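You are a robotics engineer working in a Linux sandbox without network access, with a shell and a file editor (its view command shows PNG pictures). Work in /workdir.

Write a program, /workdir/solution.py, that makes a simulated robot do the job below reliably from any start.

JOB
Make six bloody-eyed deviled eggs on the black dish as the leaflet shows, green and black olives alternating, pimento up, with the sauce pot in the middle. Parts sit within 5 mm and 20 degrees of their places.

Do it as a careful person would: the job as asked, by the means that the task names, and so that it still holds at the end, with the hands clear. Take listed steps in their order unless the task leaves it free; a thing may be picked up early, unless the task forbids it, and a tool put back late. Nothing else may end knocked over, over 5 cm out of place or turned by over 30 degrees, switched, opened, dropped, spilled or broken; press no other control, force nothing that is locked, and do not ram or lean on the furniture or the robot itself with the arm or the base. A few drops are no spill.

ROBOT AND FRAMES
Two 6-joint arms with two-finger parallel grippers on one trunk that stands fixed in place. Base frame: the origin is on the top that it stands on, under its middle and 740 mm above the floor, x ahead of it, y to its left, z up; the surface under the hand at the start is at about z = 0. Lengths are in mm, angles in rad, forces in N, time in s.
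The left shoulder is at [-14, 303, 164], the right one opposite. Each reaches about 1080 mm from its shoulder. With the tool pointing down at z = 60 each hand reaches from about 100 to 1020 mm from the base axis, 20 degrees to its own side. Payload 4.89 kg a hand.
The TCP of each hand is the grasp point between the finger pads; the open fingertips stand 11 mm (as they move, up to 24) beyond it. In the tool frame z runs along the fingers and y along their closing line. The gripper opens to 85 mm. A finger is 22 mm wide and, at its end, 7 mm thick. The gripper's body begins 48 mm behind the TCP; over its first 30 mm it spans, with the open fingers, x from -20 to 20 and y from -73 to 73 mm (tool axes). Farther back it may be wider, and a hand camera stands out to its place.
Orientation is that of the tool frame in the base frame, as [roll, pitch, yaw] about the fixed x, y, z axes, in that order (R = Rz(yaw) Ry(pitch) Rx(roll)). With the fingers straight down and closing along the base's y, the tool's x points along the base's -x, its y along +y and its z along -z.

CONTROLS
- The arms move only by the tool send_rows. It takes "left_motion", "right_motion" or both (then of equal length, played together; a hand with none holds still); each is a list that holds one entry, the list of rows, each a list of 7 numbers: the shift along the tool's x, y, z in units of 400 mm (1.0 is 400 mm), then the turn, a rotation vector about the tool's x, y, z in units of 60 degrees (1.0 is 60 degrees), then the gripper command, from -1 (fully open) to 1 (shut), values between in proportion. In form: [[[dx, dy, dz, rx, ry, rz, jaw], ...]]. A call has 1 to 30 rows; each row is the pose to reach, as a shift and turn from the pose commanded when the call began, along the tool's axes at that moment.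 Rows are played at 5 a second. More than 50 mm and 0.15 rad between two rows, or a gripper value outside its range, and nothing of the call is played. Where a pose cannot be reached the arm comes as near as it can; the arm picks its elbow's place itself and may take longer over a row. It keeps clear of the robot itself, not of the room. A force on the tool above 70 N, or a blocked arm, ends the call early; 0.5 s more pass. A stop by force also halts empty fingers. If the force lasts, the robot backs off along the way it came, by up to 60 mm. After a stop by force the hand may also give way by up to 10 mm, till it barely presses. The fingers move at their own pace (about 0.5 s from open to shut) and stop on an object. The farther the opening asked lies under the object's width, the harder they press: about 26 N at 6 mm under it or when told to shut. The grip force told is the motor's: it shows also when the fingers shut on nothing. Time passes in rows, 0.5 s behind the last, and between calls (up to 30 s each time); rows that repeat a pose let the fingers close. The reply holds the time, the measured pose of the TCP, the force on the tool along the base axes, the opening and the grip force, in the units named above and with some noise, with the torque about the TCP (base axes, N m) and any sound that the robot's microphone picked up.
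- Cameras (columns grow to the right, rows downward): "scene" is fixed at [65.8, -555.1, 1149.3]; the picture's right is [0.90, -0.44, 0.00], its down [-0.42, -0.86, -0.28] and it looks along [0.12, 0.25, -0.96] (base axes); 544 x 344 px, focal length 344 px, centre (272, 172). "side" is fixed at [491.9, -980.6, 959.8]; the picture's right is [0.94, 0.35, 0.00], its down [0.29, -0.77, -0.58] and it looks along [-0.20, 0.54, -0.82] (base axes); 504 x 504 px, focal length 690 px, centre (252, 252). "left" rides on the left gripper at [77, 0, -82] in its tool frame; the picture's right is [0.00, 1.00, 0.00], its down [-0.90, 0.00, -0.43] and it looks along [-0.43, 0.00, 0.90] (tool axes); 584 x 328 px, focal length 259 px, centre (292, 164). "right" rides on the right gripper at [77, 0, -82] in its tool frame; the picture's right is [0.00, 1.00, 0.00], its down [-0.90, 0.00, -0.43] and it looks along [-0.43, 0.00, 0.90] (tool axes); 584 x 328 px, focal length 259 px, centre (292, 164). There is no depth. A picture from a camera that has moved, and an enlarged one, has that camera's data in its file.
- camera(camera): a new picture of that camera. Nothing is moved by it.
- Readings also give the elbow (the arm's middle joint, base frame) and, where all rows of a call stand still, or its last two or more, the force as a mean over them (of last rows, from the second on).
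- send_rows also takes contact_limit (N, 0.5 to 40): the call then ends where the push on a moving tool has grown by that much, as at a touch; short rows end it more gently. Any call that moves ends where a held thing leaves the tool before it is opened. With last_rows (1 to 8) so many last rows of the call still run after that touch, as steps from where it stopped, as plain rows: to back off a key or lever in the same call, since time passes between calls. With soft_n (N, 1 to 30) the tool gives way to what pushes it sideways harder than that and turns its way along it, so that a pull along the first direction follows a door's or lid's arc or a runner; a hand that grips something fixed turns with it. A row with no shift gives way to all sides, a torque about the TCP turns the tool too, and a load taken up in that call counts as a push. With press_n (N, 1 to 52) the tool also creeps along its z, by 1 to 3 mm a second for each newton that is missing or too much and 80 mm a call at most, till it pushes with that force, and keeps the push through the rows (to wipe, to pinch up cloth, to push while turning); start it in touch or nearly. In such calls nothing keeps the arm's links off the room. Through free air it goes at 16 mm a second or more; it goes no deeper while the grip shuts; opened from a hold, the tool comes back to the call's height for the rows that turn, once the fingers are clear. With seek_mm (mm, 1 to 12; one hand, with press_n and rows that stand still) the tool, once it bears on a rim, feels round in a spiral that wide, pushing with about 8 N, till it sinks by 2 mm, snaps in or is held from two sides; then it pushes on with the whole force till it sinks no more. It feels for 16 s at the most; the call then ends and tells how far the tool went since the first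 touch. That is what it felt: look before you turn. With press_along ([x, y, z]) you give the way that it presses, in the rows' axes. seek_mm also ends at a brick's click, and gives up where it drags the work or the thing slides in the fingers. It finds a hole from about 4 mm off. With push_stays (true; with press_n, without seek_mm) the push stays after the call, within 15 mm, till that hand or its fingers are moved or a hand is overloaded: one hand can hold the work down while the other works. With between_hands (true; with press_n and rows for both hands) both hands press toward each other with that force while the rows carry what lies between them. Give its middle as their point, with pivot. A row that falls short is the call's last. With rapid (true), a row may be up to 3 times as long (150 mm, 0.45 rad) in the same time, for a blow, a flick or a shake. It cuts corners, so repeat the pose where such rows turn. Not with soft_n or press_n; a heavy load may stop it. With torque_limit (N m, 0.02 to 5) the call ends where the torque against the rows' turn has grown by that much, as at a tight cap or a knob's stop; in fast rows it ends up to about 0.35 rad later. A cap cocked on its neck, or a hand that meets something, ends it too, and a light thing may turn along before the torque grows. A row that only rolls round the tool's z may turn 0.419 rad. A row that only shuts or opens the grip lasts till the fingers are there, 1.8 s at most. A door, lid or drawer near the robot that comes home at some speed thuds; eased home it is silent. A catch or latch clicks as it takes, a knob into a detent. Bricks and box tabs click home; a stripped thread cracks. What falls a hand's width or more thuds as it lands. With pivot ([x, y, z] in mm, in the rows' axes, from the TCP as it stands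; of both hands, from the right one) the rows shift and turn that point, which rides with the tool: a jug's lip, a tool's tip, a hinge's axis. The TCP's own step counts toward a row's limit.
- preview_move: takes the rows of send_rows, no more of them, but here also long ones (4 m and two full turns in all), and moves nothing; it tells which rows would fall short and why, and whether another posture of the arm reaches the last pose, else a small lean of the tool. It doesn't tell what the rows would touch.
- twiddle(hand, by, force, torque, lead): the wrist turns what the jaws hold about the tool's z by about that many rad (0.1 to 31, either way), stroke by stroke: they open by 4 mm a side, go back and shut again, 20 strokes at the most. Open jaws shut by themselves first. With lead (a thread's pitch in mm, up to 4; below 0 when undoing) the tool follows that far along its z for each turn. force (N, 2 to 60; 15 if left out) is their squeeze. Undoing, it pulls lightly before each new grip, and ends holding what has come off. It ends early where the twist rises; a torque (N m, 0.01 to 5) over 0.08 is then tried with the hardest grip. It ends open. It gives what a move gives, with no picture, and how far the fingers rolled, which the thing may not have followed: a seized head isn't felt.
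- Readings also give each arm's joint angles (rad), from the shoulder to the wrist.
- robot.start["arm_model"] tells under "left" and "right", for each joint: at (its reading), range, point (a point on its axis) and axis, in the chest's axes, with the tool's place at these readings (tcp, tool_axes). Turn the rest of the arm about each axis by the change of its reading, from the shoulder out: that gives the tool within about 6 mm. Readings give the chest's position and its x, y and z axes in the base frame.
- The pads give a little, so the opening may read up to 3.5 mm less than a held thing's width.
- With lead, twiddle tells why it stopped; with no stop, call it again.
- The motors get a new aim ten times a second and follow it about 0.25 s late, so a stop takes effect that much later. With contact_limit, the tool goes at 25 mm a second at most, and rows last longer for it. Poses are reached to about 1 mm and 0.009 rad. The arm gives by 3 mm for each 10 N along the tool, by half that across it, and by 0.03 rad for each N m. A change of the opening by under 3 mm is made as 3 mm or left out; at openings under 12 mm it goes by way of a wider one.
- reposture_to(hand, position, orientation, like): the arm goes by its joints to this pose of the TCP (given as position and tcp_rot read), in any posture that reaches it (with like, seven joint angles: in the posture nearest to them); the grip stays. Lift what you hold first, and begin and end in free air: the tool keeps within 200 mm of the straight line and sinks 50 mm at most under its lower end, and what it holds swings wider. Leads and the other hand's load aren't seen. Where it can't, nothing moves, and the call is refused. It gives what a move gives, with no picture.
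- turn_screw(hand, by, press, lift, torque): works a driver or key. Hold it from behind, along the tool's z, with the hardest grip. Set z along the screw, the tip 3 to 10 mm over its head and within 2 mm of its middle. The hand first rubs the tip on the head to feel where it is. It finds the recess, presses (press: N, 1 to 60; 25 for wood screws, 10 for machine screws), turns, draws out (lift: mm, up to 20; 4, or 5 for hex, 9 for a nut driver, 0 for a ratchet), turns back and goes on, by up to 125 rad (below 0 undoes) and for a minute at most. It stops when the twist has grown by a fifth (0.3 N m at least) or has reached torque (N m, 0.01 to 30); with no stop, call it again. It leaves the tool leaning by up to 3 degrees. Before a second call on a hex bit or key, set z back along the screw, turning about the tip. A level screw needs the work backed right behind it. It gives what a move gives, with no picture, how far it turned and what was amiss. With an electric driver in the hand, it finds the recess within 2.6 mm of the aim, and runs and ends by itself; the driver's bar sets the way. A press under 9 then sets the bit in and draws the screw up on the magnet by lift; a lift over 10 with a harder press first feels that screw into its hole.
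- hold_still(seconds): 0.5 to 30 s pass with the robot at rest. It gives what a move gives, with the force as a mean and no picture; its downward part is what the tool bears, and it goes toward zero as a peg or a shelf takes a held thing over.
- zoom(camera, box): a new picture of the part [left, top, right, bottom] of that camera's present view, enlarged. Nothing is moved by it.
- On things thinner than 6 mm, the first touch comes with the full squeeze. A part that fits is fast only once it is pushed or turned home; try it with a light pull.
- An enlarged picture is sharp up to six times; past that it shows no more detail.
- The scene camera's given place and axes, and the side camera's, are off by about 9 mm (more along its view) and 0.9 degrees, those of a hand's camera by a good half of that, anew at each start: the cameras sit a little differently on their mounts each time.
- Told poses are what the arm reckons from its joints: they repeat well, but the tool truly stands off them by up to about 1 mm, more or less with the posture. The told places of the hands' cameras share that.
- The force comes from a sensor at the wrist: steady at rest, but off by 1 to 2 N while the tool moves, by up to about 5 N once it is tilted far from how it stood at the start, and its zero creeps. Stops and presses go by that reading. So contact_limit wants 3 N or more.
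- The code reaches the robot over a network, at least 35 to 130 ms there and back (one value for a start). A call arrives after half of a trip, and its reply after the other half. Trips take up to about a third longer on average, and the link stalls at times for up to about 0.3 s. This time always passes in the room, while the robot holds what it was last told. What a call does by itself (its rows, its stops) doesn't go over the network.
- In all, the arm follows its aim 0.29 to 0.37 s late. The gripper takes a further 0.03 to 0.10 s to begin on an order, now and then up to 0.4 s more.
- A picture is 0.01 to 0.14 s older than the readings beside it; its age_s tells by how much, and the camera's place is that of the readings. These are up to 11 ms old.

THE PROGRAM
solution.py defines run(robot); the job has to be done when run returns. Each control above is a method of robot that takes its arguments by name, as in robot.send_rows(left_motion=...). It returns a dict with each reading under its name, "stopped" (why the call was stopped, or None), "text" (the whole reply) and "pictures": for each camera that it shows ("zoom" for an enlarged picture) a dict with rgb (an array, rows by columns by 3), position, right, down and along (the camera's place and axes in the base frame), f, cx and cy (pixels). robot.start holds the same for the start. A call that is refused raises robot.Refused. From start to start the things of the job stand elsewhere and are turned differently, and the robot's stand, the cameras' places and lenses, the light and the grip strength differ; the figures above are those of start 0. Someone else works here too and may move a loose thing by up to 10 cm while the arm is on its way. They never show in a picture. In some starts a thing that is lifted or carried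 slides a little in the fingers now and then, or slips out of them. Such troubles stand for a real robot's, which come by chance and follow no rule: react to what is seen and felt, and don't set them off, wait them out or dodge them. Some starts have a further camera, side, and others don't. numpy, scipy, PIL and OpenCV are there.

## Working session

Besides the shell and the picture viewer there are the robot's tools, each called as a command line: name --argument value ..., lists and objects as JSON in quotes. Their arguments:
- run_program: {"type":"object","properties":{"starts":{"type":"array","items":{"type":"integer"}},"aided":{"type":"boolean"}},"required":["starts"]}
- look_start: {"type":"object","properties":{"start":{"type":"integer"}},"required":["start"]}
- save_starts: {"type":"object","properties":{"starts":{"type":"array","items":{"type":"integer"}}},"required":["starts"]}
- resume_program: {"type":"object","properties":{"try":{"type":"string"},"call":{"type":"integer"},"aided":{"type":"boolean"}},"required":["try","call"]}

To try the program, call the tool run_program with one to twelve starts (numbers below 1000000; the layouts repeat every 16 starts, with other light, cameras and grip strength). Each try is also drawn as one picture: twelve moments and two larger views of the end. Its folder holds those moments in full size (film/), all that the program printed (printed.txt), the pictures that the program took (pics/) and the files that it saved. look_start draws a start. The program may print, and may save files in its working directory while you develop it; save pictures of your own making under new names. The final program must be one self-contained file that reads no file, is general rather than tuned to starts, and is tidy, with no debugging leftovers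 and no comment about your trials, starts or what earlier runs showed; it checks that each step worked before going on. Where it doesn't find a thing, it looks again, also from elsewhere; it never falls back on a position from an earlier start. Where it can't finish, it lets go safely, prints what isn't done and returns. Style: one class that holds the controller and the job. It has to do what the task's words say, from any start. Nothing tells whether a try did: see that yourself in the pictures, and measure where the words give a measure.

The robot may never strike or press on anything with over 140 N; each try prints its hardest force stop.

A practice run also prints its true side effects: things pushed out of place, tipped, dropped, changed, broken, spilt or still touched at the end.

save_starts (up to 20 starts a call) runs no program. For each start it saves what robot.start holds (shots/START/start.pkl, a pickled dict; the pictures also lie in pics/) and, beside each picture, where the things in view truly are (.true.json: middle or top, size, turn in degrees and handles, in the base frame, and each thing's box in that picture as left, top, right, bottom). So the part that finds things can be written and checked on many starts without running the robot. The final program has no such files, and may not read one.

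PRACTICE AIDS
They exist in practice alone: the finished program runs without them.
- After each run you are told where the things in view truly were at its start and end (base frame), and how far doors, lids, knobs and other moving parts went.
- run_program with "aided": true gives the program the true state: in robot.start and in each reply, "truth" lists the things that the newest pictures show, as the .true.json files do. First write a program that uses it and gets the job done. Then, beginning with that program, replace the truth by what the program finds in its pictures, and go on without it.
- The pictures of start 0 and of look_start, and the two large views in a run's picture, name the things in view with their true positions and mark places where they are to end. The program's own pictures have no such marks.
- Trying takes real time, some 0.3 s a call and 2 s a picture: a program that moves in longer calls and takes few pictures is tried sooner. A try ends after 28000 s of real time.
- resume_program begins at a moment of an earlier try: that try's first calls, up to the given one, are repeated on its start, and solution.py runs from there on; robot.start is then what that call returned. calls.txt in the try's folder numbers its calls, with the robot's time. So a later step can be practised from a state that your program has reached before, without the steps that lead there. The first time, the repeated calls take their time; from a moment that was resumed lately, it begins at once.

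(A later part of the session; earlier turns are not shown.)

View /workdir/view/a.png

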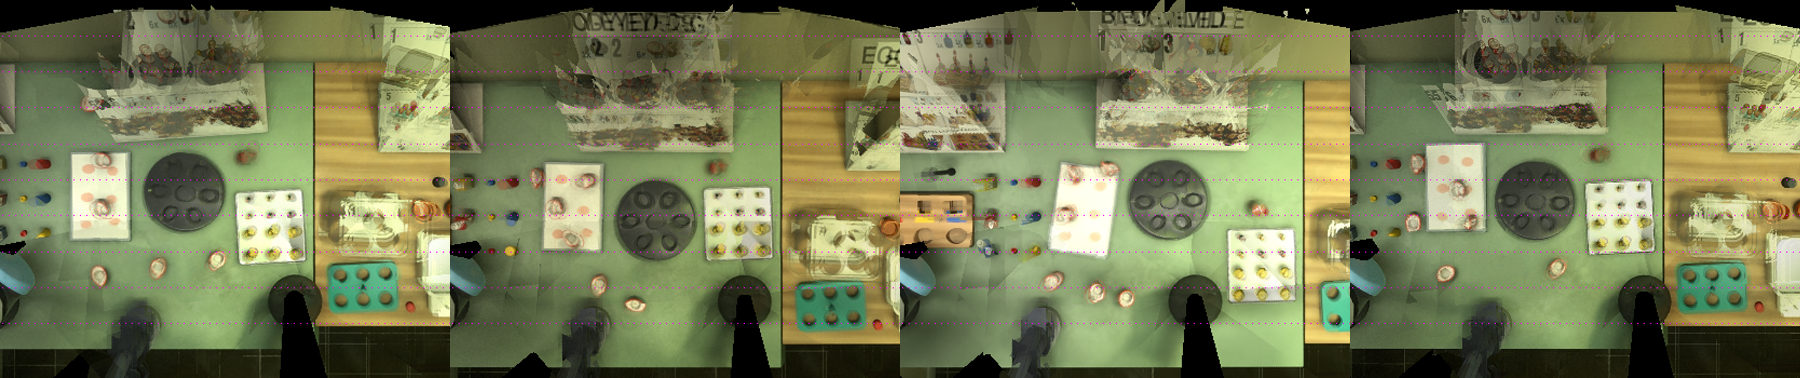

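```bash
cd /workdir && ls -la . src runs | head -100 && cat src/a_head.py && cat src/b_vision.py
```

```text
.:
total 100
drwxr-xr-x  8 agent agent 4096 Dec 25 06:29 .
drwxr-xr-x 22 root  root  4096 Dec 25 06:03 ..
-rw-r--r--  1 agent agent  762 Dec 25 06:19 cals.pkl
-rw-r--r--  1 agent agent 1758 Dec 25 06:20 dev.py
-rw-r--r--  1 agent agent 4198 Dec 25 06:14 explore_base.py
-rw-r--r--  1 agent agent 1199 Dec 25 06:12 kin.py
drwxr-xr-x  2 agent agent 4096 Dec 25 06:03 pics
drwxr-xr-x 15 agent agent 4096 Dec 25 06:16 runs
-rw-r--r--  1 agent agent  749 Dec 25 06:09 sheet.py
drwxr-xr-x 18 agent agent 4096 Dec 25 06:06 shots
-rw-r--r--  1 agent agent 6182 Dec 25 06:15 solution.py
drwxr-xr-x  2 agent agent 4096 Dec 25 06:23 src
drwxr-xr-x  3 agent agent 4096 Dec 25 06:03 start0
-rw-r--r--  1 agent agent 2477 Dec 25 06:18 t_cal.py
-rw-r--r--  1 agent agent 1457 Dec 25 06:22 t_col.py
-rw-r--r--  1 agent agent 1067 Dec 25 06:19 t_fing.py
-rw-r--r--  1 agent agent  800 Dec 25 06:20 t_geo.py
-rw-r--r--  1 agent agent 3775 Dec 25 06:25 t_model.py
-rw-r--r--  1 agent agent 2058 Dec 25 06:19 t_sift.py
-rw-r--r--  1 agent agent  958 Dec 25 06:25 t_spot.py
-rw-r--r--  1 agent agent 2544 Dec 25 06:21 t_stereo.py
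-rw-r--r--  1 agent agent  556 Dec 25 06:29 t_wall.py
drwxr-xr-x  2 agent agent 4096 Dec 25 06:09 view

runs:
total 60
drwxr-xr-x 15 agent agent 4096 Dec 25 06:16 .
drwxr-xr-x  8 agent agent 4096 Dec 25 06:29 ..
drwxr-xr-x  3 agent agent 4096 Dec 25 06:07 002_start11
drwxr-xr-x  4 agent agent 4096 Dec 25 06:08 003_start11
drwxr-xr-x  4 agent agent 4096 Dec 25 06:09 004_start11
drwxr-xr-x  4 agent agent 4096 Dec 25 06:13 005_start11
drwxr-xr-x  4 agent agent 4096 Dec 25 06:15 006_start1
drwxr-xr-x  4 agent agent 4096 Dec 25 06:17 007_start0
drwxr-xr-x  4 agent agent 4096 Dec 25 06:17 007_start1
drwxr-xr-x  4 agent agent 4096 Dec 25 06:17 007_start2
drwxr-xr-x  4 agent agent 4096 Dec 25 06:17 007_start3
drwxr-xr-x  4 agent agent 4096 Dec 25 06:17 007_start4
drwxr-xr-x  4 agent agent 4096 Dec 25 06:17 007_start5
drwxr-xr-x  4 agent agent 4096 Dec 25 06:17 007_start6
drwxr-xr-x  4 agent agent 4096 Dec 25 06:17 007_start7

src:
total 24
drwxr-xr-x 2 agent agent  4096 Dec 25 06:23 .
drwxr-xr-x 8 agent agent  4096 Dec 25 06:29 ..
-rw-r--r-- 1 agent agent  2060 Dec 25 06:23 a_head.py
-rw-r--r-- 1 agent agent 10907 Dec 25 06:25 b_vision.py
"""Six bloody-eyed deviled eggs on the black dish, made with the right hand.

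Lengths are in mm and angles in rad. A pose is a 4 x 4 matrix in the base frame. The frame of a
part lies in the middle of its top face, z up; that of an egg has x along its long axis.
"""
import functools
import itertools
from collections import namedtuple
from types import SimpleNamespace

import cv2
import numpy as np
from scipy import ndimage
from scipy.optimize import least_squares
from scipy.spatial import cKDTree
from scipy.spatial.transform import Rotation

UP = np.array([0.0, 0.0, 1.0])


# ---------------------------------------------------------------------------- poses

def pose(position=(0, 0, 0), rotation=None):
    result = np.eye(4)
    result[:3, 3] = position
    if rotation is not None:
        result[:3, :3] = rotation
    return result


def shift(x=0.0, y=0.0, z=0.0):
    return pose((x, y, z))


def turn(x=0.0, y=0.0, z=0.0):
    return twist((0, 0, 0, x, y, z))


def twist(six):
    """The pose of a shift and a rotation vector."""
    return pose(six[:3], cv2.Rodrigues(np.array(six[3:], float))[0])


def untwist(frame):
    return np.r_[frame[:3, 3], Rotation.from_matrix(frame[:3, :3]).as_rotvec()]


def inverse(frame):
    return pose(-frame[:3, 3] @ frame[:3, :3], frame[:3, :3].T)


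def carry(frame, points):
    return np.asarray(points, float) @ frame[:3, :3].T + frame[:3, 3]


def unit(vectors):
    return vectors / np.linalg.norm(vectors, axis=-1, keepdims=True)


def heading(frame):
    return np.arctan2(frame[1, 0], frame[0, 0])


def slant(frame):
    """The angle between a frame's z and the vertical."""
    return np.arccos(np.clip(frame[2, 2], -1, 1))


def gap(a, b):
    """The level distance between two poses."""
    return np.linalg.norm(a[:2, 3] - b[:2, 3])


def downward(yaw, lean):
    """A tool that points down. At yaw 0 its camera is on the -x side; a lean lifts that side."""
    return turn(z=yaw) @ turn(y=np.pi + lean)


def ramp(values, low, high):
    return np.clip((values - low) / (high - low), 0, 1)


# ---------------------------------------------------------------------------- pictures

def make_view(picture, tool, hidden):
    """A hand camera's picture. hidden: convex bodies in the tool frame that block the sight."""
    told = pose(picture["position"], np.c_[picture["right"], picture["down"], picture["along"]])
    rgb = np.asarray(picture["rgb"], np.uint8)
    red, green, blue = cv2.split(np.log(cv2.GaussianBlur(rgb.astype(np.float32), (0, 0), 0.6) + 10))
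    red, yellow, light = red - green, green - blue, (red + green + blue) / 3
    return SimpleNamespace(
        rgb=rgb, told=told, camera=told, tool=tool, hidden=hidden, free=None, f=picture["f"],
        centre=np.array([picture["cx"], picture["cy"]]) - 0.5, red=red, yellow=yellow, light=light,
        pink=np.clip(red, -0.05, 0.6), crimson=np.clip(red - 0.6 * yellow, -0.1, 0.5),
        amber=np.clip(yellow + np.minimum(red, 0.1) - 2 * np.maximum(red - 0.25, 0), 0.2, 1),
        dark=2 * np.clip(red, -0.2, 0) - light)


def mount_view(view, mount):
    """Corrects the camera's place by its mounting error and marks the pixels that see the room."""
    view.camera = view.told @ mount
    view.free = np.ones(view.light.shape, np.float32)
    for body in view.hidden:
        corners = np.round(project(view, carry(view.tool, body))).astype(np.int32)
        cv2.fillConvexPoly(view.free, cv2.convexHull(corners), 0)
    return view


def project(view, points):
    local = carry(inverse(view.camera), points)
    return local[..., :2] / np.maximum(local[..., 2:], 1) * view.f + view.centre


def sight_line(view, pixel):
    return view.camera[:3, :3] @ unit(np.r_[(pixel - view.centre) / view.f, 1])


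def sample(image, pixels, border=cv2.BORDER_REPLICATE):
    flat = np.clip(pixels, -9999, 9999).astype(np.float32).reshape(len(pixels), -1, 2)
    values = cv2.remap(image, flat, None, cv2.INTER_LINEAR, borderMode=border)
    return values.reshape(pixels.shape[:-1] + image.shape[2:])


def visible(view, pixels):
    return sample(view.free, pixels, cv2.BORDER_CONSTANT) > 0.99


# An outline is an edge of a thing: its points, its outward normals, the colour channel that shows
# it, the sign of the step outwards (0: either), and the slopes of the line of sight towards the
# normal between which it can be seen.
Outline = namedtuple("Outline", "points normals channel sign slopes")


def ring(a, b, z, channel, sign=0, slopes=(-9, 9), count=48):
    angles = np.linspace(0, 2 * np.pi, count, endpoint=False)
    cos, sin = np.cos(angles), np.sin(angles)
    return Outline(np.c_[a * cos, b * sin, np.full(count, z)],
                   unit(np.c_[b * cos, a * sin, np.zeros(count)]), channel, sign, slopes)


def moved(outlines, frame):
    return [line._replace(points=carry(frame, line.points), normals=line.normals @ frame[:3, :3].T)
            for line in outlines]


LEAST_STEP = {"light": 0.05, "red": 0.08, "yellow": 0.1}


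def trace(view, line, frame, reach):
    """Seeks the picture's edge near each point of an outline that is in sight.

    Gives for each point: itself, the way across the edge, how far that way the edge lies, whether
    there is one, and the size of a pixel there.
    """
    points, normals = carry(frame, line.points), line.normals @ frame[:3, :3].T
    back = view.camera[:3, 3] - points
    rise = back @ frame[:3, 2]
    slope = np.sum(back * normals, axis=1) / np.maximum(rise, 1e-6)
    seen = (rise > 0.15 * np.linalg.norm(back, axis=1)) & (slope > line.slopes[0])
    seen &= (slope < line.slopes[1]) & visible(view, project(view, points))
    if not seen.any():
        return np.zeros((0, 9))
    along = np.cross(frame[:3, 2], normals[seen])
    across = unit(np.cross(along, back[seen]))
    pixel = max(np.mean(-back[seen] @ view.camera[:3, 2]) / view.f, 0.15)
    reach = max(reach, 1.5 * pixel)
    steps = np.arange(-int(reach / pixel) - 4, int(reach / pixel) + 5) * pixel
    comb = (points[seen, None, None] + steps[:, None, None] * across[:, None, None]
            + np.array([-1.5, 0, 1.5])[:, None] * pixel * along[:, None, None])
    profile = sample(getattr(view, line.channel), project(view, comb)).mean(axis=2)
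    step = 3.5 * ndimage.gaussian_filter1d(profile, 1.1, axis=1, order=1, mode="nearest")
    step = line.sign * step if line.sign else np.abs(step)
    before, here, after = step[:, 2:-4], step[:, 3:-3], step[:, 4:-2]
    peak = (here >= before) & (here > after) & (here > LEAST_STEP[line.channel])
    merit = peak * np.sqrt(np.abs(here)) * np.exp(-(steps[3:-3] / reach) ** 2)
    best = np.arange(len(merit)), merit.argmax(axis=1)
    bend = np.maximum(2 * here[best] - before[best] - after[best], 1e-6)
    offset = steps[3:-3][best[1]] + pixel * np.clip((after - before)[best] / (2 * bend), -1, 1)
    return np.c_[line.points[seen], across, offset, peak[best], np.full(len(offset), pixel)]


def agreement(edges):
    """The share of traced points whose edge lies where the outline says."""
    if len(edges) < 12:
        return 0.0
    return np.mean((edges[:, 7] > 0) & (np.abs(edges[:, 6]) < 0.35 + 0.6 * edges[:, 8]))


def trace_all(views, outlines, frame, reach):
    return np.vstack([trace(view, line, frame, reach) for view in views for line in outlines])


def fit(views, outlines, start, slack, reaches=(4, 3, 2, 1.2, 1)):
    """Moves a thing from start till its outlines lie on the pictures' edges.

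    slack: how far it may plausibly be off along and about its own axes.
    Gives the pose and the agreement there.
    """
    frame, stiffness = start, np.diag(1 / np.square(slack))
    for reach in reaches:
        edges = trace_all(views, outlines, frame, reach)
        edges = edges[edges[:, 7] > 0]
        points, across = edges[:, :3], edges[:, 3:6]
        goal = np.sum(carry(frame, points) * across, axis=1) + edges[:, 6]
        for tolerance in (reach, 0.6 * reach, 0.35 * reach, 0.25 * reach):
            error = goal - np.sum(carry(frame, points) * across, axis=1)
            local = across @ frame[:3, :3]
            slopes = np.c_[local, np.cross(points, local)]
            weights = 2 / (1 + (error / np.maximum(tolerance, edges[:, 8])) ** 2) ** 2
            strain = untwist(inverse(frame) @ start)
            frame = frame @ twist(np.linalg.solve(
                slopes.T * weights @ slopes + stiffness,
                slopes.T @ (weights * error) + stiffness @ strain))
    return frame, agreement(trace_all(views, outlines, frame, 1.5))


# A pattern is a thing's colour seen from above: the channel, the half axes of ovals on which it is
# high and of those on which it is low, the least contrast between them, and the cell of the search.
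Pattern = namedtuple("Pattern", "channel high low least cell")


def oval(a, b, count=32):
    return ring(a, b, 0, None, count=count).points


def contrast(view, pattern, frame):
    """How well a pattern shows at a pose; None where most of it is out of sight."""
    levels = []
    for size in pattern.high + pattern.low:
        pixels = project(view, carry(frame, oval(*size)))
        seen = visible(view, pixels)
        if seen.mean() < 0.55:
            return None
        values = sample(getattr(view, pattern.channel), pixels)[seen]
        levels.append(np.percentile(values, 30 if size in pattern.high else 70))
    return min(levels[:len(pattern.high)]) - max(levels[len(pattern.high):])


def plan_view(view, channel, low, high, z, cell):
    """A channel laid out on the level plane at z, with the points that its cells stand for."""
    x, y = np.meshgrid(*(np.arange(a, b, cell) for a, b in zip(low, high)), indexing="ij")
    points = np.dstack([x, y, np.full_like(x, z)])
    pixels = project(view, points)
    return sample(getattr(view, channel), pixels), visible(view, pixels), points


def spot(view, pattern, z, middle, radius):
    """The places within radius of middle where one picture shows a pattern: [(contrast, pose)]."""
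    half = int(max(max(pattern.low)) / pattern.cell) + 2
    margin = radius + half * pattern.cell
    under = view.camera[:2, 3] + 0.5 * view.camera[:2, 2] * view.camera[2, 3]
    low = np.maximum(np.subtract(middle, margin), under - 1.4 * view.camera[2, 3])
    high = np.minimum(np.add(middle, margin), under + 1.4 * view.camera[2, 3])
    if np.any(high - low < 2 * half * pattern.cell):
        return []
    image, seen, points = plan_view(view, pattern.channel, low, high, z, pattern.cell)
    if not seen.any():
        return []
    image[~seen] = np.median(image[seen])

    def mean_on(size, yaw):
        kernel = np.zeros((2 * half + 1, 2 * half + 1), np.float32)
        cells = np.round(carry(turn(z=yaw), oval(*size, 96))[:, :2] / pattern.cell).astype(int)
        np.add.at(kernel, tuple((cells + half).T), 1 / 96)
        return cv2.filter2D(image, -1, kernel, borderType=cv2.BORDER_REPLICATE)

    is_round = all(a == b for a, b in pattern.high)
    yaws = np.arange(1 if is_round else 8) * np.pi / 8
    scores = np.array([np.min([mean_on(size, yaw) for size in pattern.high], axis=0)
                       - np.max([mean_on(size, yaw) for size in pattern.low], axis=0)
                       for yaw in yaws])
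    score = cv2.GaussianBlur(scores.max(axis=0), (0, 0), 0.8)
    peaks = score == cv2.dilate(score, np.ones((half, half), np.uint8))
    peaks &= (score > pattern.least) & (np.linalg.norm(points[..., :2] - middle, axis=2) < radius)
    found = []
    for i, j in zip(*np.nonzero(peaks)):
        frame = pose(points[i, j]) @ turn(z=yaws[scores[:, i, j].argmax()])
        found.append((contrast(view, pattern, frame) or 0, frame))
    return [(value, frame) for value, frame in found if value > pattern.least]


def sight(views, pattern, z, middle, radius):
    """The things that show a pattern in two or more pictures, best first: [(weight, pose)].

    Their height comes from where the lines of sight meet.
    """
    spots = [(value, k, frame) for k, view in enumerate(views)
             for value, frame in spot(view, pattern, z, middle, radius)]
    spots.sort(key=lambda entry: -entry[0])
    things = []
    while spots:
        first = spots[0][2]
        near = [gap(frame, first) < 10 + 2 * pattern.cell for _, _, frame in spots]
        group = {k: (value, frame) for (value, k, frame), close in zip(spots[::-1], near[::-1]) if close}
        spots = [entry for entry, close in zip(spots, near) if not close]
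        if len(group) < 2:
            continue
        normal, goal = 1e-3 * np.outer(UP, UP), 1e-3 * z * UP
        for k, (_, frame) in group.items():
            ray = unit(frame[:3, 3] - views[k].camera[:3, 3])
            normal = normal + np.eye(3) - np.outer(ray, ray)
            goal = goal + frame[:3, 3] - ray * (ray @ frame[:3, 3])
        things.append((sum(value for value, _ in group.values()),
                       pose(np.linalg.solve(normal, goal), first[:3, :3])))
    return sorted(things, key=lambda thing: -thing[0])
```

```bash
cd /workdir && cat explore_base.py && cat solution.py | tail -150
```

```text
import numpy as np, time, pickle, json
from scipy.spatial.transform import Rotation as Rot
BASE=np.array([60.,-420.,164.]); L1,L2,D4,D5,D6=425.,392.,134.,100.,242.
LOG=open('log.txt','w')
def log(*a): print(*a,file=LOG,flush=True)
def down(yaw, tilt=0):
    return Rot.from_euler('z', yaw).as_matrix() @ np.diag([-1.,1,-1]) @ Rot.from_euler('y', tilt).as_matrix()
def ik(p,R):
    x,z=R[:,0],R[:,2]
    W=np.asarray(p)-D6*z-BASE; r=np.hypot(W[0],W[1])
    if r<D4+1: return None
    q1=np.arctan2(W[1],W[0])-np.arcsin(D4/r)
    u=np.array([np.cos(q1),np.sin(q1),0]); v=np.array([-u[1],u[0],0])
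    d=np.cross(z,v); d/=np.linalg.norm(d)
    P=W-D5*d; a,b=P@u,P[2]
    c=(a*a+b*b-L1*L1-L2*L2)/(2*L1*L2)
    if abs(c)>1: return None
    q4=np.arccos(c); q2=np.arctan2(a,b)-np.arctan2(L2*np.sin(q4),L1+L2*c)
    q5=q2+q4+np.pi/2-np.arctan2(d@u,d[2])
    q6=np.arccos(z@v); q7=np.arctan2(x@np.cross(z,-d),-x@d)
    return np.array([q1,q2,q4,q5,q6,q7])
def fk(q):
    q1,q2,q4,q5,q6,q7=q
    u=np.array([np.cos(q1),np.sin(q1),0]); v=np.array([-u[1],u[0],0]); Z=np.array([0,0,1.])
    e=lambda a: np.sin(a)*u+np.cos(a)*Z
    d=e(q2+q4-q5+np.pi/2)
    z=np.cos(q6)*v+np.sin(q6)*np.cross(v,d)
    x=-d*np.cos(q7)+np.cross(z,-d)*np.sin(q7)
    return BASE+L1*e(q2)+L2*e(q2+q4)+D4*v+D5*d+D6*z, np.c_[x,np.cross(z,x),z]
def pose(r, hand):
    return np.array(r[hand+'_position']), Rot.from_euler('xyz', r[hand+'_tcp_rot']).as_matrix()
def proj(pic,p):
    d=np.array(p)-pic['position']; z=d@pic['along']
    return pic['cx']+pic['f']*(d@pic['right'])/z, pic['cy']+pic['f']*(d@pic['down'])/z
class X:
    def __init__(s, robot):
        s.robot = robot; s.r = robot.start; s.jaw = {'left':-1,'right':-1}; s.pics={}
    def play(s,hand,poses,**kw):
        while poses:
            part,poses=poses[:20],poses[20:]
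            if not poses: part=part+[part[-1]]*kw.pop('settle',1)
            p0,R0=pose(s.r,hand)
            rows=[[float(a) for a in (*(R0.T@(p-p0)/400),*(Rot.from_matrix(R0.T@R).as_rotvec()/(np.pi/3)),s.jaw[hand])] for p,R in part]
            t=time.time()
            s.r=s.robot.send_rows(**{hand+'_motion':[rows]},**{k:v for k,v in kw.items() if k!='settle'})
        p,R=part[-1]; p1,R1=pose(s.r,hand)
        log('move',hand,np.round(p,1),'err',np.round(p1-p,2),np.round(Rot.from_matrix(R1@R.T).as_rotvec(),4),s.r['stopped'],s.r['time'],round(time.time()-t,2),s.r[hand+'_ft_force'],s.r[hand+'_opening'],s.r[hand+'_grasp_force'])
    def line(s, hand, p, R, jaw=None, step=40, **kw):
        if jaw is not None: s.jaw[hand]=jaw
        p0,R0 = pose(s.r, hand); p=np.array(p,float)
        w = Rot.from_matrix(R0.T@R).as_rotvec()
        n = int(max(1, np.ceil(np.linalg.norm(p-p0)/step), np.ceil(np.linalg.norm(w)/0.135)))
        s.play(hand,[(p0+(p-p0)*k/n,R0@Rot.from_rotvec(w*k/n).as_matrix()) for k in range(1,n+1)],**kw)
    def joint(s,p,R,jaw=None):
        if jaw is not None: s.jaw['right']=jaw
        p0,R0=pose(s.r,'right'); q0=ik(p0,R0); q1=ik(np.array(p,float),R)
        if q1 is None or q1[2]>2.73 or abs(q1[5])>3: log('unreachable',p,q1); return False
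        for n in range(1,200):
            P=[fk(q0+(q1-q0)*k/n) for k in range(n+1)]
            if all(np.linalg.norm(a[0]-b[0])<44 and Rot.from_matrix(a[1].T@b[1]).magnitude()<0.135 for a,b in zip(P,P[1:])): break
        s.play('right',P[1:]); return True
    def shot(s,name,target=None,zoom=3,cam='right'):
        if target is None: pic=s.robot.camera(camera=cam)['pictures'][cam]
        else:
            p,R=pose(s.r,cam)
            mount=dict(position=p+R@[77,0,-82],right=R[:,1],down=R@[-.902,0,-.432],along=R@[-.432,0,.902],f=259,cx=292,cy=164)
            u,v=proj(mount,target); w=584/zoom; h=328/zoom
            u=min(max(u,w/2),584-w/2); v=min(max(v,h/2),328-h/2)
            pic=s.robot.zoom(camera=cam, box=[round(u-w/2),round(v-h/2),round(u+w/2),round(v+h/2)])['pictures']['zoom']
        pic=dict(pic); pic['target']=target; pic['tool']=pose(s.r,cam); s.pics[name]=pic
        return pic
    def dump(s,extra=None):
        pickle.dump({'pics':s.pics,'extra':extra},open('data.pkl','wb'))
def polar(az,r,z): return np.array([BASE[0]+r*np.cos(np.radians(az)),BASE[1]+r*np.sin(np.radians(az)),z])
import numpy as np, time, pickle, json
from scipy.spatial.transform import Rotation as Rot
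BASE=np.array([60.,-420.,164.]); L1,L2,D4,D5,D6=425.,392.,134.,100.,242.
LOG=open('log.txt','w')
def log(*a): print(*a,file=LOG,flush=True)
def down(yaw, tilt=0):
    return Rot.from_euler('z', yaw).as_matrix() @ np.diag([-1.,1,-1]) @ Rot.from_euler('y', tilt).as_matrix()
def ik(p,R):
    x,z=R[:,0],R[:,2]
    W=np.asarray(p)-D6*z-BASE; r=np.hypot(W[0],W[1])
    if r<D4+1: return None
    q1=np.arctan2(W[1],W[0])-np.arcsin(D4/r)
    u=np.array([np.cos(q1),np.sin(q1),0]); v=np.array([-u[1],u[0],0])
    d=np.cross(z,v); d/=np.linalg.norm(d)
    P=W-D5*d; a,b=P@u,P[2]
    c=(a*a+b*b-L1*L1-L2*L2)/(2*L1*L2)
    if abs(c)>1: return None
    q4=np.arccos(c); q2=np.arctan2(a,b)-np.arctan2(L2*np.sin(q4),L1+L2*c)
    q5=q2+q4+np.pi/2-np.arctan2(d@u,d[2])
    q6=np.arccos(z@v); q7=np.arctan2(x@np.cross(z,-d),-x@d)
    return np.array([q1,q2,q4,q5,q6,q7])
def fk(q):
    q1,q2,q4,q5,q6,q7=q
    u=np.array([np.cos(q1),np.sin(q1),0]); v=np.array([-u[1],u[0],0]); Z=np.array([0,0,1.])
    e=lambda a: np.sin(a)*u+np.cos(a)*Z
    d=e(q2+q4-q5+np.pi/2)
    z=np.cos(q6)*v+np.sin(q6)*np.cross(v,d)
    x=-d*np.cos(q7)+np.cross(z,-d)*np.sin(q7)
    return BASE+L1*e(q2)+L2*e(q2+q4)+D4*v+D5*d+D6*z, np.c_[x,np.cross(z,x),z]
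def pose(r, hand):
    return np.array(r[hand+'_position']), Rot.from_euler('xyz', r[hand+'_tcp_rot']).as_matrix()
def proj(pic,p):
    d=np.array(p)-pic['position']; z=d@pic['along']
    return pic['cx']+pic['f']*(d@pic['right'])/z, pic['cy']+pic['f']*(d@pic['down'])/z
class X:
    def __init__(s, robot):
        s.robot = robot; s.r = robot.start; s.jaw = {'left':-1,'right':-1}; s.pics={}
    def play(s,hand,poses,**kw):
        while poses:
            part,poses=poses[:20],poses[20:]
            if not poses: part=part+[part[-1]]*kw.pop('settle',1)
            p0,R0=pose(s.r,hand)
            rows=[[float(a) for a in (*(R0.T@(p-p0)/400),*(Rot.from_matrix(R0.T@R).as_rotvec()/(np.pi/3)),s.jaw[hand])] for p,R in part]
            t=time.time()
            s.r=s.robot.send_rows(**{hand+'_motion':[rows]},**{k:v for k,v in kw.items() if k!='settle'})
        p,R=part[-1]; p1,R1=pose(s.r,hand)
        log('move',hand,np.round(p,1),'err',np.round(p1-p,2),np.round(Rot.from_matrix(R1@R.T).as_rotvec(),4),s.r['stopped'],s.r['time'],round(time.time()-t,2),s.r[hand+'_ft_force'],s.r[hand+'_opening'],s.r[hand+'_grasp_force'])
    def line(s, hand, p, R, jaw=None, step=40, **kw):
        if jaw is not None: s.jaw[hand]=jaw
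        p0,R0 = pose(s.r, hand); p=np.array(p,float)
        w = Rot.from_matrix(R0.T@R).as_rotvec()
        n = int(max(1, np.ceil(np.linalg.norm(p-p0)/step), np.ceil(np.linalg.norm(w)/0.135)))
        s.play(hand,[(p0+(p-p0)*k/n,R0@Rot.from_rotvec(w*k/n).as_matrix()) for k in range(1,n+1)],**kw)
    def joint(s,p,R,jaw=None):
        if jaw is not None: s.jaw['right']=jaw
        p0,R0=pose(s.r,'right'); q0=ik(p0,R0); q1=ik(np.array(p,float),R)
        if q1 is None or q1[2]>2.73 or abs(q1[5])>3: log('unreachable',p,q1); return False
        for n in range(1,200):
            P=[fk(q0+(q1-q0)*k/n) for k in range(n+1)]
            if all(np.linalg.norm(a[0]-b[0])<44 and Rot.from_matrix(a[1].T@b[1]).magnitude()<0.135 for a,b in zip(P,P[1:])): break
        s.play('right',P[1:]); return True
    def shot(s,name,target=None,zoom=3,cam='right'):
        if target is None: pic=s.robot.camera(camera=cam)['pictures'][cam]
        else:
            p,R=pose(s.r,cam)
            mount=dict(position=p+R@[77,0,-82],right=R[:,1],down=R@[-.902,0,-.432],along=R@[-.432,0,.902],f=259,cx=292,cy=164)
            u,v=proj(mount,target); w=584/zoom; h=328/zoom
            u=min(max(u,w/2),584-w/2); v=min(max(v,h/2),328-h/2)
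            pic=s.robot.zoom(camera=cam, box=[round(u-w/2),round(v-h/2),round(u+w/2),round(v+h/2)])['pictures']['zoom']
        pic=dict(pic); pic['target']=target; pic['tool']=pose(s.r,cam); s.pics[name]=pic
        return pic
    def dump(s,extra=None):
        pickle.dump({'pics':s.pics,'extra':extra},open('data.pkl','wb'))
def polar(az,r,z): return np.array([BASE[0]+r*np.cos(np.radians(az)),BASE[1]+r*np.sin(np.radians(az)),z])
def run(robot):
    x=X(robot)
    things=robot.start['truth']
    p,R=pose(x.r,'left')
    x.line('left',[p[0]-30,p[1],380],R,settle=0); x.line('left',[400,520,420],R,settle=0)
    p,R=pose(x.r,'right'); x.line('right',[p[0],p[1],350],R,settle=0)
    views=[(polar(az,360,320),np.radians(az),.5) for az in (-75,-35,5,45,85)]
    views+=[(np.array([a,b,330.]),np.radians(y),.25) for a,b,y in ((230,150,40),(490,140,10),(510,-130,0),(510,-400,0),(490,-670,-10))]
    for k,(p,yaw,tilt) in enumerate(views):
        R=down(yaw,tilt); s=1 if k<5 else -1
        x.joint(p-s*25*R[:,1],R); x.shot('s%da'%k)
        x.line('right',p+s*25*R[:,1],R); x.shot('s%db'%k)
    def aim(T,dist,yaw,tilt):
        R=down(yaw,tilt); ray=R@np.array([-.34,0,.94])
        return np.array(T)-dist*ray-R@[77,0,-82],R
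    def azi(T): return np.arctan2(T[1]-BASE[1],T[0]-BASE[0])
    ol=np.mean([t['centre'] for t in things if 'olive' in t['name']],0)+[0,0,7]
    for k,(dist,dy,tilt) in enumerate([(260,0,.7),(230,-1.2,.5),(330,-2.2,-.1),(230,0,.3),(250,1.2,.5),(330,2.2,-.1)]):
        if x.joint(*aim(ol,dist,azi(ol)+dy,tilt)): x.shot('c%d'%k,ol,1.8)
    def hover(name,T,zoom,dist=175,dy=0):
        for tilt in (0,.2,.35,.5,.6):
            p,R=aim(T,dist,azi(T)+dy,tilt); q=ik(p,R)
            if q is not None and q[2]<2.66: break
        if x.joint(p,R): x.shot(name,T,zoom)
    for n in ('yolk','green','black'):
        t=[t for t in things if n in t['name']][0]
        hover(n,np.array([*t['centre'][:2],t['foot_top_z'][1]]),2.5)
    D=np.array([*things[0]['centre'][:2],15.])
    assert 'dish' in things[0]['name']
    hover('dish0',D,1,dist=260)
    hover('dish1',D+[0,70,0],1.6,dist=190,dy=-.4)
    for k,t in enumerate(t for t in things if 'egg half' in t['name']):
        T=np.array([*t['centre'][:2],t['foot_top_z'][1]])
        if np.hypot(*T[:2])>170 and T[0]<470:
            hover('egg%da'%k,T,2.2,dist=200,dy=-.5)
            hover('egg%db'%k,T,2.2,dist=190,dy=0)
    x.dump(things)
```

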